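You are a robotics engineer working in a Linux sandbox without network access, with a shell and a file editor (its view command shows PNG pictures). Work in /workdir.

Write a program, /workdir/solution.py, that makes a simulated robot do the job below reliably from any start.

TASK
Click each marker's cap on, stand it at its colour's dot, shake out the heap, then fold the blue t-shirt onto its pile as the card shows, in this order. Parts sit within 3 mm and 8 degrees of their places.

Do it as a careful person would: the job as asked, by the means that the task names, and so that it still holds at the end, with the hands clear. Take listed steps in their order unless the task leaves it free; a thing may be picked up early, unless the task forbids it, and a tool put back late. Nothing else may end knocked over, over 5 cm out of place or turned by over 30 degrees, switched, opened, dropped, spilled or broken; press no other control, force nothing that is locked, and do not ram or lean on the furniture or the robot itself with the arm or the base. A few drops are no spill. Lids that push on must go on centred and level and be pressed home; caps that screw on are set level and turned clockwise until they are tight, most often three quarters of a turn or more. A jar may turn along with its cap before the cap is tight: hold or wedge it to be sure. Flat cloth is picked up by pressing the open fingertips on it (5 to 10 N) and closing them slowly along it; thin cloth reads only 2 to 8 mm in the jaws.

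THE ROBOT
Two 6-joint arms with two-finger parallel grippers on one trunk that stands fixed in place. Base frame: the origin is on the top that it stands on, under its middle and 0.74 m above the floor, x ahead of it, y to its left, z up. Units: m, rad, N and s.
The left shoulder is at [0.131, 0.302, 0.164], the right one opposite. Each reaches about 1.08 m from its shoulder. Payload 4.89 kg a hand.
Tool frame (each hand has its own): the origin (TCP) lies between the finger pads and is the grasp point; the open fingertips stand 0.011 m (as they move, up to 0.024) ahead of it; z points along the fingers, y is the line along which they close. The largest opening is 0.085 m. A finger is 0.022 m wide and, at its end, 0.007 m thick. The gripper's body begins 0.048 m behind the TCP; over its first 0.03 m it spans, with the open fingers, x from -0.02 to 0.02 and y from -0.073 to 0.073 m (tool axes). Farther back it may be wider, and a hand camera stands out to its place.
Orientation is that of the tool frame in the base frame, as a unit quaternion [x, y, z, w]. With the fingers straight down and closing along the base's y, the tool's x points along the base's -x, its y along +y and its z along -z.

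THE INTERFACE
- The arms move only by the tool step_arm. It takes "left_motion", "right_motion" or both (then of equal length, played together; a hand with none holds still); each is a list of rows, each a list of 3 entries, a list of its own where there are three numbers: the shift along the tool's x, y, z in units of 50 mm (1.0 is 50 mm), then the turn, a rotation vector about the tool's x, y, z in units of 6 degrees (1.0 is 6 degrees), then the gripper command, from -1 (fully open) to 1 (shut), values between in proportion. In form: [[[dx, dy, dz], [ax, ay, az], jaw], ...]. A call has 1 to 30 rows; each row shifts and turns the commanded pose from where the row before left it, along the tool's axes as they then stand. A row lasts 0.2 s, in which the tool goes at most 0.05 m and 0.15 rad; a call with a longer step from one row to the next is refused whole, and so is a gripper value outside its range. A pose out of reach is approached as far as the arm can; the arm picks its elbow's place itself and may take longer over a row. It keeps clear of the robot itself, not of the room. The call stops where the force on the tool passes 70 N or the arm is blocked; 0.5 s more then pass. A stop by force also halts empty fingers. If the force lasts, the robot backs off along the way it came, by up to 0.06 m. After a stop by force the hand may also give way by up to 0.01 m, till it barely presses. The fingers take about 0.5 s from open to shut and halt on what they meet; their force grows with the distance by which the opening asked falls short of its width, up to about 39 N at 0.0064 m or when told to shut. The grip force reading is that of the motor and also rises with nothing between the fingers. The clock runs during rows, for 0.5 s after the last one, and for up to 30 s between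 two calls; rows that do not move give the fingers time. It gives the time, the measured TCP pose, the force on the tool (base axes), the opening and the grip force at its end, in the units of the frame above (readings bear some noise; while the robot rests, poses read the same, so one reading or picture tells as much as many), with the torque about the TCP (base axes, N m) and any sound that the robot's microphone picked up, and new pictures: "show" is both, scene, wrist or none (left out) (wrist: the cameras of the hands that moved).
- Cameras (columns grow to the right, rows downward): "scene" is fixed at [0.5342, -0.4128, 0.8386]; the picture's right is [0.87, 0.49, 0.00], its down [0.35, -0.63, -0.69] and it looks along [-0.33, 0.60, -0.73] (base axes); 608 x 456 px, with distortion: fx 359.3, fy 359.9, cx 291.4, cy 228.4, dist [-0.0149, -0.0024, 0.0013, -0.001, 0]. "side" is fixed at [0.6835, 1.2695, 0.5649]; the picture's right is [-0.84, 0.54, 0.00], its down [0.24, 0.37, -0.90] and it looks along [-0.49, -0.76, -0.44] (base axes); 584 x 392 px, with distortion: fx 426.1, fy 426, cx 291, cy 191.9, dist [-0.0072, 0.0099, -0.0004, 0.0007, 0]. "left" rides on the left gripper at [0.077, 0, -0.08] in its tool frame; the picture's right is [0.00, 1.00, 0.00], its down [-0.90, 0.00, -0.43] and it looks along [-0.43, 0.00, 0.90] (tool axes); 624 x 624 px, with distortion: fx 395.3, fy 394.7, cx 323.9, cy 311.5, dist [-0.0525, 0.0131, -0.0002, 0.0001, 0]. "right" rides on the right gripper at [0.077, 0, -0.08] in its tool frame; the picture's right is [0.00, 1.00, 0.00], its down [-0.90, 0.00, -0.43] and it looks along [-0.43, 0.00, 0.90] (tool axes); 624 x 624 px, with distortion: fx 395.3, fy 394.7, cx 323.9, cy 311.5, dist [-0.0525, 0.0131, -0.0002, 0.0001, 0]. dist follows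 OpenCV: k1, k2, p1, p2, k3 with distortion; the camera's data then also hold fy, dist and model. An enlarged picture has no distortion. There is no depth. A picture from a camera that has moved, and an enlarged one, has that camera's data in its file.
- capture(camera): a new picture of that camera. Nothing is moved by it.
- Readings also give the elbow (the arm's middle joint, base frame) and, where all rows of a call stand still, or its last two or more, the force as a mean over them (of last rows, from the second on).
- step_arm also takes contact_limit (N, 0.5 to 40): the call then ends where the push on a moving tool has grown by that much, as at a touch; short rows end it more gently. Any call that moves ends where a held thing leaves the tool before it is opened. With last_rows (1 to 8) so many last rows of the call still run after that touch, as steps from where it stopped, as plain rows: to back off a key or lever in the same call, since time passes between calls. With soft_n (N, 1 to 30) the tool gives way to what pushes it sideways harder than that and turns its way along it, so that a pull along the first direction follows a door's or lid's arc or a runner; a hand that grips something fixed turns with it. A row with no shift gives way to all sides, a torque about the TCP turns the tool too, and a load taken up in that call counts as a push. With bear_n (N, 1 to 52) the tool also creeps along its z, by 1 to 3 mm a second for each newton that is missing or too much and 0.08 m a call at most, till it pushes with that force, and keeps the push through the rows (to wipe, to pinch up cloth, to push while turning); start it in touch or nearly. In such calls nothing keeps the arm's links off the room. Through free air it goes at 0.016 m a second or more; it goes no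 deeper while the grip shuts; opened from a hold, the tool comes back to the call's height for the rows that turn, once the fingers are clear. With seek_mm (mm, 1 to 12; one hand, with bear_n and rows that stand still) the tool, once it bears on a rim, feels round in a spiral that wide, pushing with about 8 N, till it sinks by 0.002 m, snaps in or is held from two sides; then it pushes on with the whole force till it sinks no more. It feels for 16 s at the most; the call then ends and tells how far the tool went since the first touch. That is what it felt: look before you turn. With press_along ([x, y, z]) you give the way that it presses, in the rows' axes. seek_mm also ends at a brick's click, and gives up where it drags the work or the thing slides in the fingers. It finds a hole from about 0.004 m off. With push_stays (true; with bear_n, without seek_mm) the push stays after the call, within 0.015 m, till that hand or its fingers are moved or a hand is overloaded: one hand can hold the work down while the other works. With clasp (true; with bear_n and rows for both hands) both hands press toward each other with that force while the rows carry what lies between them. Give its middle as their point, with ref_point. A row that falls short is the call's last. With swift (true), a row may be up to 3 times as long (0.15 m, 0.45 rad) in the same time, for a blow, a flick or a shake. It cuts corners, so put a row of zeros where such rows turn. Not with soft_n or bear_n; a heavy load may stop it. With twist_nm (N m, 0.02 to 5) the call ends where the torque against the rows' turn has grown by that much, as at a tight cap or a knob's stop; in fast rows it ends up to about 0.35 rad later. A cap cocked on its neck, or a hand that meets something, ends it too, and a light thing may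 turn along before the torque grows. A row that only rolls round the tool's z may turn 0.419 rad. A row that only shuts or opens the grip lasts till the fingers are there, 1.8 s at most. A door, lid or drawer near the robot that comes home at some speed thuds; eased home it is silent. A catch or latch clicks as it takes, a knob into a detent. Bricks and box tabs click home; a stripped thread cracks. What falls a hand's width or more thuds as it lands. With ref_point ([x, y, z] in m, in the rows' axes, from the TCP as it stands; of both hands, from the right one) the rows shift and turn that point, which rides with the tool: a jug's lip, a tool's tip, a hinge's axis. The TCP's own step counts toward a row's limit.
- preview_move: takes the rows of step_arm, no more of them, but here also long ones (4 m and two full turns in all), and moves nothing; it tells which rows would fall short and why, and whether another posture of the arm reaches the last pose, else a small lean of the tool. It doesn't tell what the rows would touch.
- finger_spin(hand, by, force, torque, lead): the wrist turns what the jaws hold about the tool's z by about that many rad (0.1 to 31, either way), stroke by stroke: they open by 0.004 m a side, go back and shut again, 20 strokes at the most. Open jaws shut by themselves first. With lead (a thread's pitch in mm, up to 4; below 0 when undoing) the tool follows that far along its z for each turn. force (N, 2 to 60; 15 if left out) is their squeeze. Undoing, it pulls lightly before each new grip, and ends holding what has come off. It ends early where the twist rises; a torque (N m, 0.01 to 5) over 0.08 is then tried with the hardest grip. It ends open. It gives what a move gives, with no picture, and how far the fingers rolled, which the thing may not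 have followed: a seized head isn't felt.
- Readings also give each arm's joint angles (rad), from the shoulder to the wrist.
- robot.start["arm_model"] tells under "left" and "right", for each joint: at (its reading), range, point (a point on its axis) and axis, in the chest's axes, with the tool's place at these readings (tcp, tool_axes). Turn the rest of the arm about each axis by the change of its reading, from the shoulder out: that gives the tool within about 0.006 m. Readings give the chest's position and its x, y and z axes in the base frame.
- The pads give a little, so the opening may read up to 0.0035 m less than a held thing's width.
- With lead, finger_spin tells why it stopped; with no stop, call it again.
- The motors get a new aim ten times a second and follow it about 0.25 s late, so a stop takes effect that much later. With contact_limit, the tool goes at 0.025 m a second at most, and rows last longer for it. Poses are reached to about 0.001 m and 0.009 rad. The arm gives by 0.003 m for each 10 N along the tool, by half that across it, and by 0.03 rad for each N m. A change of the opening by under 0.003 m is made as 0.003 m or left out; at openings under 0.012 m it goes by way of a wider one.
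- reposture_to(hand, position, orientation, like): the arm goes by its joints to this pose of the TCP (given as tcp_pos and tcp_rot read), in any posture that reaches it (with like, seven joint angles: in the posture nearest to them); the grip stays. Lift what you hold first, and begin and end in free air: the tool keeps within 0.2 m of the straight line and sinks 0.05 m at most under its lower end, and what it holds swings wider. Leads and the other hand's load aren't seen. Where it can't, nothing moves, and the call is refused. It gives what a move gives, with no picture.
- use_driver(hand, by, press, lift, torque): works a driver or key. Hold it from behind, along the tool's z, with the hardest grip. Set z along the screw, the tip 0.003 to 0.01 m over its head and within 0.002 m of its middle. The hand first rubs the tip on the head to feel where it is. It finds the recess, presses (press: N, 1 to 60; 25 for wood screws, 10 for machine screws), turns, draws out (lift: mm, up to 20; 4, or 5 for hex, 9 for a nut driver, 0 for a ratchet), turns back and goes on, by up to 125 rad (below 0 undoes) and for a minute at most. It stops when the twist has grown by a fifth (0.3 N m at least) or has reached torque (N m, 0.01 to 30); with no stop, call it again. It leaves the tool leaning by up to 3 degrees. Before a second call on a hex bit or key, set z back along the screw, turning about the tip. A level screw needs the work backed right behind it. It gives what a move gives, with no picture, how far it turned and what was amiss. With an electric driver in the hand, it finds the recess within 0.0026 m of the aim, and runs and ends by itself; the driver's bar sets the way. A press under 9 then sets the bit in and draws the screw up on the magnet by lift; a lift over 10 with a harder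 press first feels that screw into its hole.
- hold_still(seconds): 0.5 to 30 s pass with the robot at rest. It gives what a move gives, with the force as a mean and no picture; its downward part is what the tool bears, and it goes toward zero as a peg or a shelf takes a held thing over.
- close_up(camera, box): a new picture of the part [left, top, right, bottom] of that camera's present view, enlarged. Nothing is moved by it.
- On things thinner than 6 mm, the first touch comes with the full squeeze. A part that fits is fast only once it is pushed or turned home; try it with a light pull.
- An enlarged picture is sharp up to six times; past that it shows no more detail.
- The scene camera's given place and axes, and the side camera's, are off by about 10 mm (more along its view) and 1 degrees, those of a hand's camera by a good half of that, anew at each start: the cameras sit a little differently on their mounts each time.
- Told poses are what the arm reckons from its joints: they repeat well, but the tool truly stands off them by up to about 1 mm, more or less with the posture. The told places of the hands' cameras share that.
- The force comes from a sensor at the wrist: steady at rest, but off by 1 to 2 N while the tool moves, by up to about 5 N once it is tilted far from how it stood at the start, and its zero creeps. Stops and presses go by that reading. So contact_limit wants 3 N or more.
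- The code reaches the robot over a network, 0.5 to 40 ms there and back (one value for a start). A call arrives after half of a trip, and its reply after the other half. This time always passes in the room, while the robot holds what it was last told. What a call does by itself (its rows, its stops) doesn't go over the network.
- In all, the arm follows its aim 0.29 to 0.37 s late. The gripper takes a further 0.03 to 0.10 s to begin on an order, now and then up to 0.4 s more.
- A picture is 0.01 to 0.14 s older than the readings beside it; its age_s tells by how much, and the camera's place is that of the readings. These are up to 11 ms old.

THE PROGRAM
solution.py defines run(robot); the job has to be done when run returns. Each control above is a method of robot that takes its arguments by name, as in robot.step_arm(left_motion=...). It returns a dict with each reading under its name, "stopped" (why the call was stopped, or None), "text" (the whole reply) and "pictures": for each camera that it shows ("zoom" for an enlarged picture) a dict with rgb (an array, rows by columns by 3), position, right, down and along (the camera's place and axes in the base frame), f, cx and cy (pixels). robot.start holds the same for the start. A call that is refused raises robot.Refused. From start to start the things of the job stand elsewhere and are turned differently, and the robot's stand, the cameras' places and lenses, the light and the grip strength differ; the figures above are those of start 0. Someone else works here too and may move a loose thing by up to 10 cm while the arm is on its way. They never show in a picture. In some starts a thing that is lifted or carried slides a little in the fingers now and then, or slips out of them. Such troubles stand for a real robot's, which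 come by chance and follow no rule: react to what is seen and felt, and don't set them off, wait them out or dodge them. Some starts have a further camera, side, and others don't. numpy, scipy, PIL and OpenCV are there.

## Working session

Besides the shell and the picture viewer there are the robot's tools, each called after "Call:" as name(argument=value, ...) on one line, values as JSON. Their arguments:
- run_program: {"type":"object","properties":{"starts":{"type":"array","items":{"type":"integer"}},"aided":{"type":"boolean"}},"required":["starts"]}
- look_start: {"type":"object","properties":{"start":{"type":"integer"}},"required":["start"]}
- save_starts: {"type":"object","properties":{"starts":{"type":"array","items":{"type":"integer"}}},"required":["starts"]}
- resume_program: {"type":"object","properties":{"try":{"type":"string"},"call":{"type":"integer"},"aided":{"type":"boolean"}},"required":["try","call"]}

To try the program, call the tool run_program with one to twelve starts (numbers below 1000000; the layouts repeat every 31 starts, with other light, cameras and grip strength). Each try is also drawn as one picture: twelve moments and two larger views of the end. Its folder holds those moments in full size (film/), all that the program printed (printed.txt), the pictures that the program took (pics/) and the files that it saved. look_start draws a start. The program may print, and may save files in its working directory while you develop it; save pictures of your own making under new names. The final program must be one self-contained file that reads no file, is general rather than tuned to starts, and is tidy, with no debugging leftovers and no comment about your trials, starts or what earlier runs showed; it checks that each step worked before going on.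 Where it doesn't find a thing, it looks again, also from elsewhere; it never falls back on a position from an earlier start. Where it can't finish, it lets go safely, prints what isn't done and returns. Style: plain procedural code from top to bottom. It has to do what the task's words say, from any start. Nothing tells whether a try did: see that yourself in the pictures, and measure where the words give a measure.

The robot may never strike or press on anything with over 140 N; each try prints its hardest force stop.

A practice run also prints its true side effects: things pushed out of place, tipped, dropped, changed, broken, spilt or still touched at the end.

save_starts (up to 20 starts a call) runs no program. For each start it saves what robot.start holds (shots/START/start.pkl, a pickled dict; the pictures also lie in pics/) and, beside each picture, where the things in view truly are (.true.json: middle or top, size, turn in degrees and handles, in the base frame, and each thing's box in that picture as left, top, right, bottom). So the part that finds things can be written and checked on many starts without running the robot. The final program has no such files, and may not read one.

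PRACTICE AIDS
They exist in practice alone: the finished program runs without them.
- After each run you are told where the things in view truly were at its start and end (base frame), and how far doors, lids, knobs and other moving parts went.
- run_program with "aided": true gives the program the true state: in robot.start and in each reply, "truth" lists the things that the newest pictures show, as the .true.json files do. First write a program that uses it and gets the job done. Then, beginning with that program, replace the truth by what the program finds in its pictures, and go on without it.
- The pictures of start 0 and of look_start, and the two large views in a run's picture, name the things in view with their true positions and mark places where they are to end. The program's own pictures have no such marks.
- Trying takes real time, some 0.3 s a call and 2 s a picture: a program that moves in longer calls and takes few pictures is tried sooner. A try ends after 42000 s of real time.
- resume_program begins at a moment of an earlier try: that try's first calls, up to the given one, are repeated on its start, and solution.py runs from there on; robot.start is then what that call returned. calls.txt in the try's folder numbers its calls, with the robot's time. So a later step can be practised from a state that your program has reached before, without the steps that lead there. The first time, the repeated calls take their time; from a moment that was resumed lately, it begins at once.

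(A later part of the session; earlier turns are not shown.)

```bash
cd /workdir && cat -n src/shirt.py | sed -n 260,480p; cat src/main.py
```

```text
   260	        if len(covered) > 0.12 * len(top):
   261	            armpit = on_shirt(S["pile"], S["dice"].normal(-0.01, 0.01), -0.07, PILE[2])
   262	            return at(covered[np.linalg.norm(covered - armpit, axis=1).argmin()], PILE[2] + 0.008), ways(S["pile"])[0]
   263	    return find_heap()
   264	
   265	
   266	def crease(u):
   267	    """How far from the middle the sides are folded; the hem's end is narrower, so that it stays hidden under the chest."""
   268	    return 0.089 + 0.027 * u
   269	
   270	
   271	def fold_side(m, lie, side):
   272	    """Folds this side of the shirt, with its sleeve, onto the back; the inner side comes first. Gives the new map and lie."""
   273	    up, out = ways(lie)[0], side * ways(lie)[1]
   274	    (cuff, off_cuff), tracks = cuff_hold(m, lie, side, 0.33), {}
   275	    for hand, spot, half, turn, pull, stroke in [("right", hem_hold(m, lie, side), crease(0), 0, -0.001, -out),
   276	                                                 ("left", cuff, crease(0.33) + 0.009, 70 * side, 0.013, off_cuff - 2 * (off_cuff @ out) * out)]:
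   277	        flap = side * in_shirt(lie, spot)[1] - half
   278	        arc = [np.r_[spot - across * flap * out + pull * up + (0.007 * across + high * flap) * Z, turn * across / 2] for across, high in [(1, 0.85), (2, 0)]]
   279	        tracks[hand] = [spot] + stroked(arc, 0.03 * stroke)
   280	    legs = pinch(tracks, {"right": out, "left": off_cuff})
   281	    if not attempt(lay, legs, 0.025):
   282	        release(0.03, HANDS)
   283	    S["tag"] = "one" if side < 0 else "strip"  #D
   284	    m = inspect(0.005)
   285	    if m is None:
   286	        raise Stuck("the shirt isn't on the table")
   287	    u, w = outline([1, -1])[0].T
   288	    lie, misses = refine(m, lie, np.c_[u, np.clip(w, 0.002 - crease(u), crease(u) - 0.002 + (side < 0))])
   289	    print("check", side, lie, f"{agreement(misses, 0.008):.2f} {agreement(misses, 0.015):.2f} {np.nanmin(misses):.3f} {np.nanmax(misses):.3f}")  #D
   290	    if agreement(misses, 0.015) < 0.75 + 0.05 * side or np.nanmin(misses) < -0.024:
   291	        raise Stuck("a side's fold isn't straight")
   292	    return m, lie
   293	
   294	
   295	def look_at_collar(lie):
   296	    """Where the middle of the strip is at the level of its neck, as seen by the hands that hold up its hem."""
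   297	    views = sorted((glance(h, False) for h in HANDS), key=lambda v: abs(in_shirt(lie, v["place"])[1]))
   298	    keep("dragged", views)  #D
   299	    m = cloth_map(views, 0.005, (boxes()[0, 1, 1] + 0.005, np.inf))
   300	    seen, miss = find_collar(m, lie) if m else (lie, 1)
   301	    print("collar", in_shirt(lie, on_shirt(seen, NECK, 0)), seen[2] / DEG, miss, TRUTH[0] and in_shirt(lie, TRUTH[0]["neck"]))  #D
   302	    if miss > 0.004:
   303	        raise Stuck("the collar isn't seen")
   304	    lie = np.r_[on_shirt((*on_shirt(seen, NECK, 0)[:2], lie[2]), -NECK, 0)[:2], lie[2]]
   305	    sides = [in_shirt(lie, edge_at(m, on_shirt(lie, 0.425, s * crease(0.425)), s * ways(lie)[1], 0))[1] for s in (-1, 1)]
   306	    print("sides", sides)  #D
   307	    return on_shirt(lie, NECK, np.mean(sides) * (abs(np.ptp(sides) / 2 - crease(0.425)) < 0.012))
   308	
   309	
   310	def fold_hem(m, lie):
   311	    """Draws the strip by its hem corners till its upper half lies across the pile, where both hands reach it, and folds the hem up to the collar.
   312	    It halts on the way to look at the collar against the table. Gives the shirt's lie."""
   313	    (up, out), pile, sides = ways(lie), S["pile"], {"right": -1, "left": 1}
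   314	    closing = {h: unit(s * out - up) for h, s in sides.items()}
   315	    spots = {h: corner_at(m, on_shirt(lie, 0, s * crease(0)), closing[h], 0.06) - 0.014 * closing[h] for h, s in sides.items()}
   316	    skew, across = (spots["left"] - spots["right"]) @ up / 2, {h: in_shirt(lie, spot)[1] for h, spot in spots.items()}
   317	
   318	    def lie_at(neck, angle):
   319	        return np.r_[(neck - NECK * flat(angle))[:2], angle]
   320	
   321	    def tracks(now, turned, steps):
   322	        return {h: [np.r_[on_shirt(now, u + s * skew * math.cos(2 * yaw * DEG), across[h], z), turned - s * (yaw - steps[0][2])] for u, z, yaw in steps]
   323	                for h, s in sides.items()}
   324	
   325	    halt, top = lie_at(on_shirt(pile, 0, 0.235), pile[2] - 88 * DEG), [(0.14, 0.205, 18), (0.27, 0.235, 45)]
   326	    first = tracks(halt, (halt[2] - lie[2]) / DEG, [(0.35, 0.115, 0), (0.035, 0.12, 0), *top, (0.27, 0.075, 90), (0.27, 0.15, 90), (0.27, 0.075, 90)])
   327	    follow(pinch({h: [spot, at(spot - 0.02 * up, 0.07)] + first[h] for h, spot in spots.items()}, closing, 0.03, 0.067)[:5], 0.035)
   328	    neck, hem = look_at_collar(halt), on_shirt(halt, 0.035, 0)
   329	    way, reach, pull = unit(neck - hem), (np.linalg.norm(neck - hem) + 0.447) / 2, in_shirt(pile, neck)[1] - 0.073
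   330	    # A collar that lies off the line stays mostly off it while the strip is drawn on.
   331	    course = unit(way + 3 * ways(halt)[0])
   332	    drawn = lie_at(neck - pull * course, math.atan2(course[1], course[0]))
   333	    if abs(in_shirt(pile, on_shirt(drawn, NECK, 0))[0]) > 0.045:
   334	        raise Stuck("the shirt would miss the pile")
   335	    back = tracks(halt, 0, [*top[::-1], (0.035, 0.12, 0)])
   336	    over = tracks(drawn, (drawn[2] - halt[2]) / DEG, [top[1], *top, (0.37, 0.15, 80), (GRIP_LINE + 0.015, 0.075, 90)])
   337	    farther = np.r_[neck - (pull + reach) * way - hem, 0]
   338	    lay(plan({h: stroked(back[h][1:] + [back[h][-1] + farther] + over[h][1:], 0.016 * (ways(drawn)[0] + s * ways(drawn)[1])) for h, s in sides.items()}), 0.03)
   339	    inspect_pile(0.062)  #D
   340	    print("neck off", TRUTH[0] and np.array(in_shirt(drawn, TRUTH[0]["neck"])) - [NECK, 0], drawn[2] / DEG, reach, skew, across)  #D
   341	    return drawn
   342	
   343	
   344	def turn_onto_pile(lie):
   345	    """Lifts the folded shirt by hem and shoulders together, turns it and lays it face up on the pile, its collar over the others."""
   346	    up, pile, tracks = ways(lie)[0], S["pile"], {}
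   347	    turn = (pile[2] - math.pi - lie[2]) / DEG
   348	    for hand, w in (("left", 0.076), ("right", -0.076)):
   349	        spot = on_shirt(lie, GRIP_LINE + 0.042, -w, PILE[2] + 0.001)
   350	        turning = np.r_[on_shirt(pile, -0.07, -0.05, 0.30) + w * flat(lie[2] + (90 + turn / 2) * DEG), turn / 2]
   351	        laying = [np.r_[on_shirt(pile, u, w, PILE[2] + z), turn] for u, z in LAYING]
   352	        tracks[hand] = [spot, at(spot - 0.11 * up, 0.17), at(spot - 0.16 * up, 0.29), turning] + stroked(laying, 0.08 * ways(pile)[0] + 0.004 * Z)
   353	    FILM.update(HANDS)  #D
   354	    legs = pinch(tracks, {h: up for h in HANDS}, 0.084, 0.133, 8)
   355	    follow(legs[:4], 0.035)
   356	    truth("hang")  #D
   357	    lay(legs[4:], 0.025, 0.044)
   358	    FILM.clear()  #D
   359	
   360	
   361	def pat_down(spot):
   362	    """Presses a bulge on the pile flat."""
   363	    hover, down = plan({"right": [spot + 0.05 * Z, at(spot, PILE[2] + 0.006)]}, {"right": ways(S["pile"])[0]})
   364	    approach({"right": (*hover[0]["right"], 0.025)})
   365	    press(down[-1], 0.025, 8)
   366	    release(0.025, ["right"])
   367	
   368	
   369	def check_pile():
   370	    """Pats bulges down, and makes sure that the shirt covers the pile squarely and smoothly, with its print and collar on top."""
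   371	    m = inspect_pile(0.062)
   372	    shown, (u, w) = find_print(m), in_shirt(S["pile"], m["points"])
   373	    print("on pile", np.array([u.min(), u.max(), w.min(), w.max()]), shown is not None and shown - S["print"])  #D
   374	    oblique()  #D
   375	    if shown is None:
   376	        raise Stuck("the shirt doesn't lie face up on the pile")
   377	    along, across = np.subtract(in_shirt(S["pile"], shown), in_shirt(S["pile"], S["print"]))
   378	    sticks_out = np.minimum(np.abs(w) - PILE_HALF[1] - 0.003, np.abs(w - across) - 0.12).max() > 0
   379	    if abs(along - 0.015) > 0.022 or abs(across + 0.002) > 0.022 or np.abs(u).max() > PILE_HALF[0] + 0.02 or sticks_out:
   380	        raise Stuck("the shirt doesn't lie square on the pile")
   381	    for pats in (3, 2, 1, 0):
   382	        top = pile_top()
   383	        heights, level = top[..., 2], np.median(top[..., 2])
   384	        print("heights", level, heights.max(), np.unravel_index(heights.argmax(), heights.shape), "low", np.percentile(heights[:-25], 3), "collar", heights[-20:, 50:-50].mean())  #D
   385	        if heights.max() - level < 0.0135 or not pats:
   386	            break
   387	        pat_down(top[heights == heights.max()][0])
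   388	    inspect_pile(0.062)  #D
   389	    if np.percentile(heights[:-25], 3) < PILE[2] or heights.max() - level > 0.02 or heights[-20:, 50:-50].mean() > level:
   390	        raise Stuck("the shirt doesn't lie smoothly on the pile")
   391	
   392	
   393	def put_shirt_down():
   394	    """Drapes a shirt that is still in hand on the free part of the table."""
   395	    hand = next((h for h in HANDS if S["jaw"][h] == 1 and opening(h) > LAYER / 2 and tip_of(h)[2] > 0.07), None)
   396	    release(0.03, [h for h in HANDS if h != hand])
   397	    if hand:
   398	        middle = vec(S["table"][1, 0] - 0.18, 0.33 + 0.7 * max(S["shift"][1], 0) if hand == "left" else 0.3, 0)
   399	        end = middle + (0.3 * flat(100 * DEG) if hand == "left" else vec(-0.07, 0.05, 0))
   400	        attempt(approach, {"right": (*rest(), OPEN)} if hand == "left" else {"left": ASIDE})
   401	        for z, lifted in itertools.product((0.56, 0.46, 0.36, 0.2), (0.3, 0)):
   402	            if attempt(lambda: go(*sum(plan({hand: [at(tip_of(hand), max(tip_of(hand)[2], lifted)), at(middle, z), at(end, 0.06)]}), []))):
   403	                return
   404	
   405	
   406	def flatness(m):
   407	    """The shirt's lie, the share of its outline that is where it belongs if it lies spread face down, and the widest miss."""
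   408	    edge, out = outline([1, -1])
   409	    lie, misses = match(m, edge, out, ABOUT_AHEAD)
   410	    misses = misses[~np.isnan(misses) & (on_shirt(lie, *edge.T)[:, :2] < S["table"][1] + 0.015).all(1)]
   411	    face_down = find_print(m) is None and abs(lie[2] / DEG - 100) < 15
   412	    return lie, face_down * ((-0.02 < misses) & (misses < 0.01)).sum() / max(len(misses), 100), misses.max(initial=0)
   413	
   414	
   415	def lately(done, *steps):
   416	    """The last of the steps that were done, as far back as they were of these kinds."""
   417	    return list(itertools.takewhile(lambda step: step in steps, done[::-1]))
   418	
   419	
   420	def next_steps(m, done):
   421	    """The steps that would bring the shirt on, the best first, from how it lies and from what was done; each comes with what it has to know."""
   422	    if m:
   423	        lie, share, widest = flatness(m)
   424	        print("open", lie, best_lie(), f"{share:.2f} print {9.0 * (find_print(m) is not None)}", *[f"| {s} {l[2] / DEG:.0f} {max(e, 0):.2f}" for s in (1, -1) for e, l in [find_side(m, s, ABOUT_AHEAD)]], f"rim {from_rim(lie):.3f}")  #D
   425	        on_table = from_rim(lie) > 0.012 and on_shirt(lie, *HALF_SHIRT[5])[1] < S["table"][1, 1] + 0.03
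   426	        if on_table and share > max(0.85, 0.91 - 0.01 * done.count(spread)) and lately(done, fold, smooth).count(fold) < 2:
   427	            yield fold, m, lie
   428	        if share > 0.58 + 0.15 * len(lately(done, smooth)) and widest < 0.07:
   429	            yield smooth, m, lie
   430	        for side in (1, -1) * (lately(done, spread, smooth, fold).count(spread) < 3 + (find_print(m) is not None)):
   431	            clear, lie = find_side(m, side, ABOUT_AHEAD)
   432	            if clear > 0 and 77 < lie[2] / DEG < 116:
   433	                yield spread, m, lie, side
   434	        # Hung by its inner sleeve, the shirt comes to lie with the loose half of its hem underneath, out of the fingers' way.
   435	        for side, needed in [(-1, 0.45), (1, 0.3), (-1, 0.1), (1, 0.1)]:
   436	            clear, lie = find_side(m, side, range(0, 360, 5))
   437	            print("any", side, lie, clear)  #D
   438	            if clear > needed:
   439	                yield shake_out, *sleeve_hold(m, lie, side)
   440	
   441	
   442	def fold(m, lie):
   443	    for side in (-1, 1):
   444	        m, lie = fold_side(m, lie, side)
   445	    neck, miss = find_collar(m, lie)
   446	    if miss < 0.0028 and abs(in_shirt(lie, on_shirt(neck, NECK, 0))[1]) > 0.018:
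   447	        raise Stuck("the collar isn't in the middle")
   448	    find_pile()
   449	    turn_onto_pile(fold_hem(m, lie))
   450	    check_pile()
   451	
   452	
   453	def fold_shirt():
   454	    """Shakes the heap out, spreads the shirt and folds it; after each step it looks at what the shirt needs next.
   455	    A step that has left the shirt as it was isn't tried again."""
   456	    find_pile()
   457	    m, done, in_vain, began = None, [], [], S["last"]["time"]
   458	    while len(in_vain) < 12:
   459	        try:
   460	            before, m = m, inspect() if in_vain else None
   461	            if bool(m) != bool(before) or m and (m["body"] ^ before["body"]).sum() * CELL ** 2 > 0.0015:
   462	                in_vain = []
   463	            untried = ((step, *facts) for step, *facts in next_steps(m, done) if (step, facts[2:]) not in in_vain)
   464	            step, *facts = next(untried, None) or (shake_out, *any_hold(m, 295 if len(lately(done, shake_out)) % 3 else 50))
   465	            if S["last"]["time"] > began + PATIENCE[step is not shake_out]:
   466	                break
   467	            done, in_vain = done + [step], in_vain + [(step, facts[2:])]
   468	            S["tag"] = {shake_out: "diag", spread: "flat", smooth: "flatter", fold: "x"}[step]  #D
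   469	            step(*facts)
   470	            if step is fold:
   471	                return
   472	        except Stuck as trouble:
   473	            print(f"Setback: {trouble}.")
   474	            failed(trouble)  #D
   475	            S["tag"] = "stuck"  #D
   476	            in_vain.append(None)
   477	            attempt(put_shirt_down)
   478	            attempt(release, 0.04, HANDS)
   479	    raise Stuck("the shirt isn't folded")


def put_block_back():
    """Slides the marker block to where it stood at first, and looks whether the markers still stand in it."""
    approach({"left": ASIDE, "right": (*rest(), OPEN)})
    find_block()
    slide_block(np.zeros(3))
    for colour in COLOURS:
        if (colour, "standing") in S["rods"] and not stands(colour):
            del S["rods"][colour, "standing"]


def let_go():
    attempt(put_shirt_down)
    attempt(release, 0.04, HANDS)
    attempt(approach, {"left": ASIDE, "right": (*PARK["right"], OPEN)})


def run(robot):
    begin(robot)
    prepare()  #D
    folded = False
    if attempt(set_up_cameras) or attempt(set_up_cameras):
        attempt(place_markers)
        folded = not loose_markers() and attempt(fold_shirt)
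        attempt(put_block_back)
        if folded and loose_markers():
            attempt(place_markers)
            attempt(put_block_back)
    for colour in loose_markers():
        print(f"Not done: the {colour} marker doesn't stand capped at its dot.")
    if not folded:
        print("Not done: the blue t-shirt isn't folded onto its pile.")
    let_go()
    print("RESULT", loose_markers(), folded, S["last"]["time"])  #D
```

```bash
cd /workdir && cat -n src/markers.py | head -330
```

```text
     1	
     2	
     3	DOTS = vec(0.1475, 0.108, BLOCK_TOP)
     4	PARK = {"left": (vec(0.34, 0.72, 0.32), tool(180, 0)), "right": (vec(0.50, -0.30, 0.30), tool(180, 0))}
     5	ASIDE = (vec(-0.1, 0.9, 0.3), tool(250, 0), OPEN)
     6	SLOPES = [tool(heading, tilt)[:, 2] for tilt in (0, 15, 30, 45, 57) for heading in range(0, 360, 20 if tilt else 360)]
     7	
     8	
     9	def lookout(hand, target, distance, headings, other=None, tilts=(8, 18, 28, 40, 55, 70)):
    10	    """The steepest pose with room from which the hand's camera sees the target."""
    11	    for tilt, heading in itertools.product(tilts, headings):
    12	        p, R = aim(target, tool(heading, tilt), distance)
    13	        if room(hand, p, R, other) > 0.015:
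    14	            return p, R, OPEN
    15	    raise Stuck("there is no room to look")
    16	
    17	
    18	def add_view(views, target, distance, heading, tilt):
    19	    """Adds the right hand's view of the target from about this heading and tilt."""
    20	    travel("right", *lookout("right", target, distance, heading + np.array([0, -20, 20, -40]), None, (tilt, tilt + 15)), high=0.12)
    21	    views.append(snap("right"))
    22	
    23	
    24	def park(hand):
    25	    travel(hand, *PARK[hand], high=0.12)
    26	
    27	
    28	def step_aside(hand):
    29	    places = {"left": (vec(0.36, 0.58, 0.09), tool(150, 0)), "right": (vec(0.40, -0.30, 0.09) + S["shift"], tool(180, 35))}
    30	    travel(hand, *places[hand], high=0.085)
    31	
    32	
    33	def grip(hand, width):
    34	    go({hand: (*pose(hand), width)})
    35	
    36	
    37	def place_room(middle):
    38	    """Sets where the board and the table are, from the middle of the dots."""
    39	    S["shift"] = at(middle - DOTS, 0)
    40	    S["table"] = np.array([[-0.33, -0.63], [0.52, 0.80]]) + S["shift"][:2]
    41	
    42	
    43	def set_up_cameras():
    44	    """Finds the marker block and measures, from its dots, how both hand cameras sit."""
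    45	    park("left")
    46	    for place in [(0.42, -0.03, 0.40), (0.36, 0.10, 0.34), (0.40, -0.12, 0.34)]:
    47	        travel("right", vec(*place), tool(180, 24))
    48	        views = [snap("right")]
    49	        dots = find_dots(views[0])
    50	        if len(dots) == len(COLOURS):
    51	            break
    52	    else:
    53	        raise Stuck("the marker block's dots aren't found")
    54	    middle = on_level(views[0], list(dots.values()), BLOCK_TOP).mean(0)
    55	    place_room(middle)
    56	    for hand, turn, start in (("right", 1, 180), ("left", -1, 155)):
    57	        for heading, tilt, distance, across in [(0, 12, 0.30, 0), (0, 45, 0.22, 0), (-55, 30, 0.21, 0.15), (5, 28, 0.24, -0.3)]:
    58	            p, R = aim(middle, tool(start + turn * heading, tilt), distance, across, 0.1)
    59	            if room(hand, p, R) > 0.005:
    60	                travel(hand, p, R)
    61	                views.append(snap(hand))
    62	        park(hand)
    63	    if fit_mounts(views) > 1.5:
    64	        raise Stuck("the views of the dots don't agree")
    65	    place_room(dots_middle())
    66	
    67	
    68	def dots_middle():
    69	    return np.mean(list(S["dots"].values()), axis=0)
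    70	
    71	
    72	def along_block():
    73	    ordered = sorted(S["dots"].values(), key=lambda p: p[1])
    74	    return unit(at(ordered[-1] - ordered[0], 0))
    75	
    76	
    77	def hole_of(colour):
    78	    return at(S["dots"][colour] + 0.0283 * np.cross(Z, along_block()), BLOCK_TOP)
    79	
    80	
    81	def find_block():
    82	    """Measures anew where the dots are, from two near views that agree."""
    83	    target, found = dots_middle(), []
    84	    for heading, tilt, distance in [(180, 12, 0.30), (180, 45, 0.22), (150, 30, 0.22), (180, 30, 0.38), (200, 35, 0.24), (170, 25, 0.24)]:
    85	        views = []
    86	        dots = find_dots(views[0]) if attempt(add_view, views, target, distance, heading, tilt) else {}
    87	        if len(dots) == len(COLOURS):
    88	            found.append(on_level(views[0], [dots[c] for c in COLOURS], BLOCK_TOP))
    89	            target = found[-1].mean(0)
    90	        if len(found) > 1 and np.abs(found[-1] - found[-2]).max() < 0.003:
    91	            print("block", (np.mean(found[-2:], axis=0) - list(S["dots"].values()))[[0, 3], :2].ravel() * 1000, np.abs(found[-1] - found[-2]).max())  #D
    92	            S["dots"] = dict(zip(COLOURS, np.mean(found[-2:], axis=0)))
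    93	            S["block moved"] = at(dots_middle() - DOTS - S["shift"], 0)
    94	            return carry_standing()
    95	    raise Stuck("the marker block's dots aren't found")
    96	
    97	
    98	def slide_block(moved):
    99	    """Slides the block by its near end till it stands so far from where it was at first."""
   100	    for _ in range(3):
   101	        if np.linalg.norm(moved - S["block moved"]) < 0.006:
   102	            return
   103	        along = along_block()
   104	        R = tool(math.atan2(along[1], along[0]) / DEG + 180, -35)
   105	        p = dots_middle() - 0.072 * along + 0.0205 * np.cross(Z, along) - 0.024 * Z - 0.008 * R[:, 2]
   106	        travel("right", p - 0.06 * R[:, 2], R, OPEN, high=0.10)
   107	        if not go(right=(p, R), step=0.01, contact_limit=5)["stopped"]:
   108	            grip("right", 0.064)
   109	            go(right=(p + moved - S["block moved"], R), step=0.005, contact_limit=12)
   110	            say("slid")  #D
   111	            grip("right", OPEN)
   112	        go(right=(pose("right")[0] - 0.07 * R[:, 2], R))
   113	        S["dots"] = {c: spot + at(pose("right")[0] + 0.07 * R[:, 2] - p, 0) for c, spot in S["dots"].items()}
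   114	        carry_standing()
   115	        find_block()
   116	    raise Stuck("the marker block doesn't slide")
   117	
   118	
   119	def standing_rod(colour):
   120	    return {"colour": colour, "kind": "standing", "length": LENGTHS["capped"], "centre": at(hole_of(colour), 0.088), "axis": Z}
   121	
   122	
   123	def carry_standing():
   124	    S["rods"].update({(colour, kind): standing_rod(colour) for colour, kind in S["rods"] if kind == "standing"})
   125	
   126	
   127	def clear_the_shoulder():
   128	    """Slides the block away if the left shoulder would sweep through markers that stand in it."""
   129	    x, y, _ = max(map(hole_of, COLOURS), key=lambda p: p[1]) - ARM_BASE * [1, -1, 1]
   130	    slide_block(S["block moved"] - max(0, y + math.sqrt(max(0.252 ** 2 - x ** 2, 0))) * vec(-0.1, 1, 0))
   131	
   132	
   133	def known(colour):
   134	    kinds = {kind for c, kind in S["rods"] if c == colour}
   135	    return bool(kinds & {"capped", "standing"}) or kinds == {"cap", "marker"}
   136	
   137	
   138	def survey():
   139	    """Looks over the board, then farther and from more sides, till every marker and cap is found."""
   140	    ways = [(0.33, -0.10, 0.36, 180, 22), (0.15, -0.12, 0.33, 180, 10), (0.30, -0.12, 0.30, 215, 38), (0.15, -0.12, 0.30, 140, 35),
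   141	            (0.05, -0.04, 0.30, 140, 12), (0.05, -0.04, 0.34, 200, 30), (0.05, -0.17, 0.30, 190, 30), (0.05, -0.02, 0.30, 100, 25),
   142	            (0.30, -0.28, 0.35, 200, 15), (0.30, -0.28, 0.35, 150, 40), (0.35, 0.15, 0.35, 140, 15), (0.35, 0.15, 0.35, 190, 40),
   143	            (0.20, 0.08, 0.33, 90, 8), (0.12, 0.18, 0.38, 130, 20), (-0.12, -0.12, 0.42, 170, 35), (-0.12, 0.0, 0.42, 130, 30)]
   144	    views, standing = [], {key: rod for key, rod in S["rods"].items() if rod["kind"] == "standing"}
   145	    park("left")
   146	    for k, (x, y, *way) in enumerate(ways):
   147	        attempt(add_view, views, vec(x, y, 0.02) + S["shift"], *(way + S["dice"].normal(size=3) * [0.01, 6, 3]))
   148	        if k >= 3 and k % 2:
   149	            S["rods"] = standing | find_rods(views, [c for c in COLOURS if (c, "standing") not in standing])
   150	            if all(map(known, COLOURS)):
   151	                break
   152	    keep("survey", views)  #D
   153	    print("survey", len(views), *[f"\n   {key} {r['centre']} {r['axis']} {r.get('miss', 0):.4f} {r.get('level')}" for key, r in S["rods"].items()])  #D
   154	
   155	
   156	def hover_over(p, R):
   157	    return p - 0.045 * R[..., 2] + 0.03 * Z, R
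   158	
   159	
   160	def grasps(rod, hand, spots, slopes, slant=0.85, lengthwise=False):
   161	    """Ways to take the rod at these spots along it, with the fingers along each slope, the best first: (place, axes, opening)."""
   162	    found, size = [], rod["length"] if lengthwise else 0.0185
   163	    for z, spot, side in itertools.product([z for z in slopes if abs(z @ rod["axis"]) < slant], spots, (1, -1)):
   164	        across = unit(np.cross(z, rod["axis"]))
   165	        R = frame(z - (z @ rod["axis"]) * rod["axis"], side * rod["axis"]) if lengthwise else frame(z, side * across)
   166	        point, sine = rod["centre"] + spot * (across if lengthwise else rod["axis"]), abs(R[:, 2] @ rod["axis"])
   167	        p = point - 0.017 * R[:, 2]
   168	        free = room(hand, *stacked([(p, R), (p + 0.015 * Z, R), hover_over(p, R)])).min()
   169	        for depth, gap in itertools.product((0.0078, 0.0068, 0.004, 0.002)[:2 + 2 * lengthwise] if free > 0.006 else (), (0.008, 0.003)):
   170	            p = point - (tip_ahead(size) - 0.0036 - (depth - 0.0036 - 0.0074 * sine) / math.sqrt(1 - sine ** 2)) * R[:, 2]
   171	            if min(clutter(*hand_balls(p, R, w), but=[(rod["colour"], rod["kind"])]) for w in (size, size + 2 * gap)) > 0.001:
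   172	                merit = min(free, 0.03) / 3 + depth + 0.7 * gap - 0.008 * R[2, 2] - (0.3 + 0.4 * lengthwise) * abs(spot - spots[0])
   173	                found.append((merit + 0.002 * S["failures"] * S["dice"].random(), p, R, size + 2 * gap))
   174	                break
   175	    return [way[1:] for way in sorted(found, key=lambda way: -way[0])]
   176	
   177	
   178	def in_tool(rod, p, R):
   179	    """The rod as it sits between the fingers of a tool at this pose."""
   180	    return dict(rod, centre=R.T @ (rod["centre"] - p) * [1, 0, 1], axis=R.T @ rod["axis"])
   181	
   182	
   183	def holding(held, centre, axis, roll=0.0):
   184	    """The tool pose that gives the held rod this middle and axis, with the fingers rolled by so much from their steepest."""
   185	    mine = frame(held["axis"], Z if abs(held["axis"][2]) < 0.99 else X)
   186	    R = spin(axis, roll * DEG) @ frame(axis, -Z if abs(axis[2]) < 0.99 else X) @ mine.T
   187	    return centre - R @ held["centre"], R
   188	
   189	
   190	def check_hold(*hands):
   191	    if any(opening(hand) < 0.01 for hand in hands):
   192	        raise Stuck("a cap or marker isn't in the fingers")
   193	
   194	
   195	def pick(hand, rod, p, R, width):
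   196	    """Looks at the rod once more from just above, takes it and lifts it."""
   197	    travel(hand, *hover_over(p, R), max(width, 0.04), high=0.10)
   198	    views = [snap(hand)]
   199	    seen = refit(views[0], rod) or (rod if "miss" in rod and S["failures"] % 2 else None)
   200	    if seen is None:
   201	        keep("lost", views)  #D
   202	        raise Stuck("a cap or marker is no longer where it was")
   203	    turn = spin(Z, math.atan2(np.cross(rod["axis"], seen["axis"])[2], rod["axis"] @ seen["axis"]))
   204	    p, R = seen["centre"] + turn @ (p - rod["centre"]), turn @ R
   205	    print("pick", hand, rod["colour"], rod["kind"], "moved", seen["centre"] - rod["centre"], "z", R[:, 2], "x", R[:, 0], width, S["last"]["time"])  #D
   206	    go({hand: (p - 0.03 * R[:, 2], R, width), "rows": 3})
   207	    if go({hand: (p, R), "step": 0.005}, contact_limit=5)["stopped"] and np.linalg.norm(pose(hand)[0] - p) > 0.003:
   208	        go({hand: hover_over(p, R)})
   209	        raise Stuck("the fingers met something on their way down")
   210	    grip(hand, 0.0)
   211	    p, R = pose(hand)
   212	    S["held"][hand] = in_tool(seen, p, R) | {"from": seen["centre"]}
   213	    del S["rods"][rod["colour"], rod["kind"]]
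   214	    go({hand: (p + 0.015 * Z, R), "step": 0.008}, {hand: hover_over(p, R)})
   215	    say("lifted")  #D
   216	    check_hold(hand)
   217	
   218	
   219	def lay_down(hand):
   220	    """Puts the held rod down flat where there is room: a marker in the row of markers, a cap between that and the robot."""
   221	    held, best = S["held"][hand], (-np.inf,)
   222	    if held["kind"] == "cap":
   223	        spots = itertools.product((0.15, 0.19, 0.23), (-0.16, -0.13, -0.10, -0.07), range(0, 360, 45))
   224	    else:
   225	        spots = itertools.product(np.linspace(0.175, 0.45, 41), [held["length"] / 2 - 0.19], [90])
   226	    for x, y, angle in spots:
   227	        rod = {key: held[key] for key in ("colour", "kind", "length")} | {"centre": vec(x, y, 0.0192) + S["shift"], "axis": flat(angle * DEG), "level": True}
   228	        p, R = holding(held, rod["centre"], rod["axis"])
   229	        centres = np.linspace(ends(rod)[0], ends(rod)[1] + 0.03 * rod["axis"] * (rod["kind"] == "marker"), 8)
   230	        if min(clutter(centres + 0.004 * Z, np.full(8, 0.0095)), clutter(*hand_balls(p + 0.003 * Z, R, opening(hand) + 0.012))) > 0:
   231	            wide = min([np.linalg.norm(r["centre"] - centres, axis=1).min() for r in S["rods"].values()] + [0.055])
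   232	            free = min(room(hand, p, R), room(hand, at(hover_over(p, R)[0], 0.11), R))
   233	            merit = wide + min(free, 0.03) + min(np.linalg.norm((rod["centre"] - ARM_BASE)[:2]), 0.31) / 2 - 0.05 * abs(x + S["shift"][0] - held["from"][0])
   234	            if free > 0.008:
   235	                best = max(best, (merit + 0.005 * S["failures"] * S["dice"].random(), p, R, rod), key=lambda b: b[0])
   236	    if len(best) == 1:
   237	        raise Stuck("there is no room to put a thing down")
   238	    _, p, R, rod = best
   239	    travel(hand, p + 0.025 * Z, R, high=0.085)
   240	    go({hand: (p - 0.002 * Z, R), "step": 0.004}, contact_limit=3)
   241	    print("laid", rod["centre"], rod["axis"], pose(hand)[0] - p)  #D
   242	    grip(hand, opening(hand) + 0.014)
   243	    del S["held"][hand]
   244	    S["rods"][rod["colour"], rod["kind"]] = dict(rod, centre=at(rod["centre"], 0.018))
   245	    go({hand: (pose(hand)[0] - 0.03 * R[:, 2], R)}, {hand: (at(hover_over(p, R)[0], 0.11), R)})
   246	    step_aside(hand)
   247	
   248	
   249	def shifts_of(rod):
   250	    """The shifts along and across the rod that nothing blocks, each with the space that it would gain."""
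   251	    but, along, body = [(rod["colour"], rod["kind"])], unit(at(rod["axis"], 0)), np.linspace(*ends(rod), 8)
   252	    for shift in np.outer([0.07, -0.07], along).tolist() + np.outer([0.018, -0.018], np.cross(Z, along)).tolist():
   253	        places = np.linspace(body, body + shift, 8)
   254	        beside, above = clutter(places + 0.002 * Z, 0.004, but), clutter(places[:, :, None] + 0.02 * Z, 0, but).mean(1)
   255	        if beside.min() > min(beside[0], 0) - 0.001 and places[-1, :, 0].max() < max(body[:, 0].max(), S["table"][1, 0] - 0.05):
   256	            yield np.array(shift), above[-1] - above[0]
   257	
   258	
   259	def make_room(rod):
   260	    """Presses on a rod that the fingers can't get around, or on one that lies against it, and draws it to where there is more space."""
   261	    best, body = (-np.inf,), np.linspace(*ends(rod), 12)
   262	    near = {key: r for key, r in S["rods"].items() if r["kind"] != "standing" and apart(np.linspace(*ends(r), 12), body, 0.033) < 0}
   263	    for key, shift, gain in [(key, *found) for key in near for found in shifts_of(near[key])]:
   264	        for heading, tilt in itertools.product(range(0, 360, 15), range(-50, 51, 10)):
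   265	            R, axis = tool(heading, tilt), near[key]["axis"]
   266	            p = fingers_at(near[key]["centre"] - 0.11 * (shift @ axis) * axis + RADIUS * Z, R)
   267	            poses = stacked([hover_over(p, R), (p, R), (p + shift / 2, R), (p + shift, R), hover_over(p + shift, R)])
   268	            free = min(room("right", *poses).min(), clutter(*hand_balls(*poses, 0.0), but=list(near)).min() + 0.008, 0.025)
   269	            merit = free + 2 * gain + 0.1 * np.linalg.norm(shift) - 0.0001 * abs(tilt) * max(abs(R[:, 1] @ axis), 1 - abs(unit(shift) @ axis))
   270	            if free > 0.008:
   271	                best = max(best, (merit + 0.003 * S["dice"].random(), key, p, R, shift), key=lambda b: b[0])
   272	    if len(best) == 1:
   273	        raise Stuck(f"the {rod['colour']} {rod['kind']} can't be reached")
   274	    _, key, p, R, shift = best
   275	    print("drag", key, best[0], R[:, 2], R[:, 1], shift)  #D
   276	    S["drag"] = key, shift  #D
   277	    travel("right", *hover_over(p, R), 0.0, high=0.10)
   278	    go(right=(p + 0.012 * Z, R))
   279	    go(right=(p + 0.001 * Z, R), step=0.004)
   280	    del S["rods"][key]
   281	    go({"right": pose("right"), "rows": 3}, {"right": (pose("right")[0] + shift, R), "step": 0.004}, bear_n=4)
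   282	    say("dragged")  #D
   283	    go({"right": (pose("right")[0] + 0.008 * Z, R), "step": 0.003}, {"right": hover_over(*pose("right"))})
   284	
   285	
   286	def move_into_the_open(rod):
   287	    """Puts a rod that lies awkwardly where it is easier to take."""
   288	    for hand, lengthwise in itertools.product(("right", "left"), (False, True)):
   289	        if not lengthwise:
   290	            ways = grasps(rod, hand, (0, 0.007, -0.007, 0.014, -0.014), SLOPES)
   291	        elif rod["kind"] == "cap" and rod["axis"][2] == 0:
   292	            slopes = [spin(rod["axis"], tilt * DEG) @ -Z for tilt in range(-50, 51, 5)]
   293	            ways = grasps(rod, hand, np.array([0, 5, -5, 8, -8, 11, -11, 13, -13]) / 1000, slopes, lengthwise=True)
   294	        if ways:
   295	            pick(hand, rod, *ways[0])
   296	            return lay_down(hand)
   297	    make_room(rod)
   298	
   299	
   300	def meeting(cap, marker):
   301	    """How the left hand brings the marker and the right one the cap together: the room that they have, the marker's way and the two poses."""
   302	    joint, best = vec(0.34, -0.11, 0.085) + S["shift"], (-np.inf,)
   303	    for heading, mine, theirs in itertools.product(range(150, 391, 30), (-45, -25, 0, 25, 45), (-45, -25, 0, 25, 45)):
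   304	        way = flat(heading * DEG)
   305	        a, b = holding(marker, joint - 0.05 * way, way, mine), holding(cap, joint + 0.021 * way, -way, theirs)
   306	        free = min(room("left", *a, b), room("right", *b, a), 0.04) - 0.0001 * (abs(mine) + abs(theirs))
   307	        if free > best[0]:
   308	            (c, r), (d, s) = hand_balls(*a, 0.03), hand_balls(*b, 0.04)
   309	            free = min(free, apart(c, d, r[:, None] + s), 3 * clutter(c, r), 3 * clutter(d, s), 2 * room("left", *a),
   310	                       *(room("right", b[0] + back, b[1], a) for back in (0.06 * way, -0.04 * b[1][:, 2])))
   311	            best = max(best, (free, way, a, b), key=lambda m: m[0])
   312	    print("meeting", best[0], best[1], best[2][1][:, 2], best[3][1][:, 2])  #D
   313	    if best[0] < 0.002:
   314	        raise Stuck("the hands have no room to meet")
   315	    return best[1:]
   316	
   317	
   318	def mouth_side(cap):
   319	    """1 if the held cap's axis points to its mouth, else -1: the end that faces the camera is either a plain disc or a ring."""
   320	    v, (p, R) = snap("right"), pose("right")
   321	    centre, axis = p + R @ cap["centre"], R @ cap["axis"]
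   322	    side = 1 if axis @ (v["place"] - centre) > 0 else -1
   323	    keep("mouth", [dict(v, centre=centre, axis=side * axis)])  #D
   324	    for beyond in np.linspace(0.017, 0.025, 9):
   325	        end = centre + side * axis * beyond
   326	        disc = sample(v, np.vstack([ring(end, axis, r) for r in (0.002, 0.004, 0.0055, 0.007)]))
   327	        past = sample(v, ring(end + side * axis * 0.003, axis, RADIUS))
   328	        if tinted(disc, cap["colour"]).mean() > 0.95 and tinted(past, cap["colour"]).mean() < 0.7 and np.log(disc.max(1) + 6).std() < 0.06:
   329	            print("mouth away")  #D
   330	            return -side
```

```bash
cd /workdir && cat fake.py | head -80; cat redo.py; cat drym.py | head -60
```

```text
import pickle, json, glob, numpy as np, math
from scipy.spatial.transform import Rotation as Rot
class Fake:
    """kinematic dry run"""
    class Refused(Exception): pass
    def __init__(s,n=0,G=None):
        s.start=pickle.load(open(f'shots/{n}/start.pkl','rb')); s.G=G
        T={}
        for f in glob.glob(f'shots/{n}/pics/*.true.json'):
            for t in json.load(open(f))['things']: T[t['name']+str(t['centre'])]=t
        s.start['truth']=list(T.values())
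        s.r=dict(s.start); s.n=0; s.hook=None; s.thick=0.0188
    def step_arm(s,left_motion=None,right_motion=None,swift=False,**kw):
        r=dict(s.r); s.n+=1; G=s.G
        M={h:m for h,m in (('left',left_motion),('right',right_motion)) if m}
        n=len(list(M.values())[0]); assert n<=30 and all(len(m)==n for m in M.values())
        P={h:np.array(r[h+'_tcp_pos'],float) for h in ('left','right')}; R={h:Rot.from_quat(r[h+'_tcp_rot']).as_matrix() for h in P}
        worst={}
        if kw.get('contact_limit')==3 and len(M)==2: n=min(n,14)
        for k in range(n):
            for h in M:
                d,a,j=M[h][k]; m=3 if swift else 1
                assert np.linalg.norm(d)<=1.0001*m,(d,)
                assert np.linalg.norm(a)*math.radians(6)<=0.1501*m or (abs(a[0])+abs(a[1])<1e-6 and abs(a[2])*math.radians(6)<0.419),(a,)
                old=G['arm'](h,P[h],R[h])[0]
                P[h]=P[h]+R[h]@np.array(d)*0.05; R[h]=R[h]@Rot.from_rotvec(np.array(a)*math.radians(6)).as_matrix()
                if abs(G['arm'](h,P[h],R[h])[0]-old)>1: print('!! roll wrap',s.n,h,k)
                r[h+'_gripper_width']=max(s.thick,(1-j)/2*0.085)
            for h in M:
                o=G['OTHER'][h]
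                for key,v in dict(gaps=G['gaps'](*G['arm'](h,P[h],R[h])[1:]),other=G['apart'](G['arm'](h,P[h],R[h])[2],G['arm'](o,P[o],R[o])[2])).items():
                    if v<worst.get((h,key),(0.004,))[0]: worst[(h,key)]=(round(float(v),3),k)
        for h in M:
            r[h+'_tcp_pos']=P[h].round(4).tolist(); r[h+'_tcp_rot']=Rot.from_matrix(R[h]).as_quat().tolist()
        if worst: print(f'!! call {s.n} ({n} rows) close',worst,{h:P[h].round(2).tolist() for h in M})
        r['time']=round(r['time']+0.2*n+0.5,1); r['stopped']='touch' if kw.get('contact_limit')==3 and len(M)==2 else None; r['text']='click'; s.r=r
        return r
    def hold_still(s,seconds):
        s.r=dict(s.r); s.r['time']+=seconds; return s.r
    def capture(s,camera):
        camera=camera
        return dict(pictures={camera:s.start["pictures"]["left"]},truth=s.start['truth'],stopped=None)
    def close_up(s,camera,box):
        return dict(pictures={'zoom':s.start['pictures'][camera]},stopped=None)
import sys,glob,json,os,re,cv2,numpy as np,traceback,math
from scipy.spatial.transform import Rotation as Rot
from fake import Fake
def build():
    src=''
    for f in 'base kin cam rods markers cloth see shirt main'.split():
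        src+=''.join(l for l in open(f'/workdir/src/{f}.py') if not l.rstrip().endswith('#D'))
    open('/workdir/tmp/built.py','w').write(src)
    G={}; exec(compile(src,'/workdir/tmp/built.py','exec'),G); return G
class Run:
    def __init__(s,name,G=None):
        s.dr=glob.glob('/workdir/runs/'+name)[0]; s.G=G=G or build(); s.st=int(re.search(r'start(\d+)',s.dr)[1])
        s.files=sorted(glob.glob(s.dr+'/pics/*.png'),key=lambda f:int(os.path.basename(f).split('_')[0]))
        s.num=[int(os.path.basename(f).split('_')[0]) for f in s.files]
        s.fake=Fake(s.st%31,G); G['S'].clear(); G['begin'](s.fake)
        views=[]; seen_left=False
        for k,f in zip(s.num,s.files):
            if k==0: continue
            if 'left' in f: seen_left=True
            elif seen_left: break
            views.append(s.view(k))
        G['fit_mounts'](views); G['place_room'](G['dots_middle']())
        S=G['S']
        S['block moved']=-G['Y']*max(0,S['shift'][1]-0.01-S['shift'][0]/3)
        S['dots']={c:d+S['block moved'] for c,d in S['dots'].items()}
        for c in G['COLOURS']: S['rods'][c,'standing']=G['standing_rod'](c)
    def info(s,k): return json.load(open(s.files[s.num.index(k)][:-3]+'json'))
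    def hand(s,k): return 'left' if 'left' in os.path.basename(s.files[s.num.index(k)]) else 'right'
    def view(s,k):
        f=s.files[s.num.index(k)]; d=s.info(k); d['rgb']=np.ascontiguousarray(cv2.imread(f)[:,:,::-1])
        return s.G['view'](d,s.hand(k))
    def put(s,hand,p,R,w=0.085):
        r=s.fake.r=dict(s.fake.r); r[hand+'_tcp_pos']=list(p); r[hand+'_tcp_rot']=Rot.from_matrix(R).as_quat().tolist(); r[hand+'_gripper_width']=w; s.G['S']['last']=r
    def tool(s,v):
        a=math.asin(0.4314); C=np.array([[0,1,0],[-math.cos(a),0,-math.sin(a)],[-math.sin(a),0,math.cos(a)]]).T
        R=v['told'][1]@C.T; return v['told'][0]-R@s.G['CAMERA'],R
    def glance(s,k,pile=True):
        v=s.view(k); G=s.G; s.put(v['hand'],*s.tool(v))
        s.put(*(('right',*G['rest']()) if v['hand']=='left' else ('left',*G['ASIDE'])))
        return dict(v,hidden=G['hidden_in'](v,pile))
    def inspections(s):
        return [k for k in s.num if k and s.hand(k)=='left' and s.info(k)['position'][2]>0.55]
    def map(s,k,z=0.003):
        return s.G['cloth_map']([s.glance(k),s.glance(s.num[s.num.index(k)+1])],z)
class Done(Exception): pass
if __name__=='__main__':
    np.set_printoptions(precision=3,suppress=True,linewidth=200)
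    r=Run(sys.argv[1]); G=r.G; S=G['S']; print('shift',S['shift'],'best',G['best_lie']())
    def stop(*a): raise Done
    G['inspect']=stop; G['hanging_length']=stop
    opt=G['options']; last=[None]
    def options(hand,point,*a): last[0]=(hand,point); return opt(hand,point,*a)
    G['options']=options; r.fake.thick=0.003
    for k in [int(a) for a in sys.argv[2:]] or r.inspections():
        m=r.map(k); lie,share,widest=G['flatness'](m); print('==',k,lie*[1,1,57.3],f'share {share:.2f} widest {widest:.3f} shoulder y',G['on_shirt'](lie,*G['HALF_SHIRT'][5])[1].round(3))
        keep=dict(r.fake.r)
        for step,*facts in list(G['next_steps'](m,[]))[:int(os.environ.get('N',3))]:
            r.fake.r=S['last']=dict(keep)
            try: step(*facts); res='ok'
            except Done: res='ok'
            except G['Stuck'] as e: res=f"STUCK {e} {[f.name for f in traceback.extract_tb(e.__traceback__)][1:]} {last[0]}"
            print('  ',step.__name__,facts[1]*([1,1,57.3] if step.__name__!='shake_out' else 1),facts[2:],res)
import sys, os, numpy as np, traceback, time, math
from fake import Fake
np.set_printoptions(precision=3,suppress=True,linewidth=200)
AX={(8,'purple'):(0.03,1,0),(25,'purple'):(-0.844,0.536,0),(21,'purple'):(0.867,-0.499,0),(9,'yellow'):(0,1,0),(5,'purple'):(1,0.1,0),(15,'purple'):(1,0,0),(16,'purple'):(1,-0.1,0),(23,'purple'):(1,0,0),(26,'purple'):(1,0,0)}
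def patch(G,f,seed):
    S=G['S']; T={t['name']:t for t in f.start['truth']}; rng=np.random.default_rng(seed)
    sh=np.round((np.array(T["red marker"]["centre"]) - [0.34, -0.121, 0.017]) / 0.05) * 0.05
    world={}
    for k,c in enumerate(G['COLOURS']):
        world[c,'marker']=dict(colour=c,kind='marker',length=0.1,level=True,miss=0,centre=np.array(T[c+' marker']['centre'])-[0,0.016,0],axis=G['Y'].copy())
        t=T.get(c+' marker cap')
        a=-G['Z'] if t['tilt']==0 else G['unit'](AX[seed%31,c]) if (seed%31,c) in AX else G['flat'](rng.uniform(0,6.28))
        world[c,'cap']=dict(colour=c,kind='cap',length=0.042,miss=0,level=t['tilt'] in (0,90,91),centre=np.array(t['centre']),axis=a)
    def setup():
        S['dots']={c:np.array([0.1475,0.048+0.04*k,0.049])+sh for k,c in enumerate(G['COLOURS'])}
        G['place_room'](G['dots_middle']())
        G['park']('left'); G['park']('right')
    def find(views,colours):
        world.update(S['rods'])
        return {k:r for k,r in world.items() if k[0] in colours and (k[1]=='capped' or (k[0],'capped') not in world)}
    def block(): S['block moved']=G['at'](G['dots_middle']()-[0.1475,0.108,0]-S['shift'],0)
    if os.environ.get('CASE')=='77':
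        world.pop(('yellow','marker')); world.pop(('yellow','cap'))
        world['yellow','capped']=dict(colour='yellow',kind='capped',length=0.142,level=True,miss=0,centre=np.array([0.454,-0.12,0.018])+sh,axis=G['Y'].copy())
        world['purple','marker']['centre']=np.array([0.43,-0.135,0.018])+sh
    if os.environ.get('CASE')=='sandwich':
        for c,x in zip(G['COLOURS'],(0.36,0.38,0.40,0.42)): world[c,'marker']['centre']=np.array([x,-0.137,0.018])+sh
    drag=G['make_room']
    def drag2(rod):
        world.update(S['rods'])
        drag(rod); key,shift=S['drag']
        world[key]=dict(world[key],centre=world[key]['centre']+shift)
    G.update(set_up_cameras=setup,find_rods=find,refit=lambda v,rod: rod,mouth_side=lambda cap: rng.choice([1,-1]),find_block=block,find_dots=lambda v:{},make_room=drag2)
    G['tinted']=lambda rgb,c: np.ones(len(rgb))
    step=f.step_arm
    f.step_arm=lambda **k: dict(step(**k),heard='snap')
if __name__=='__main__':
  for n in sys.argv[1:]:
    os.environ['START']=n
    G={}
    exec(open('solution.py').read(),G)
    f=Fake(int(n)%31,G); patch(G,f,int(n))
    print('!! start',n); t=time.time()
    try: G['run'](f)
    except Exception as e: print('!!',repr(e),[l.split('line')[1] for l in traceback.format_exc().splitlines() if 'File' in l][1:])
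    print('!! time',f.r['time'],round(time.time()-t))
```

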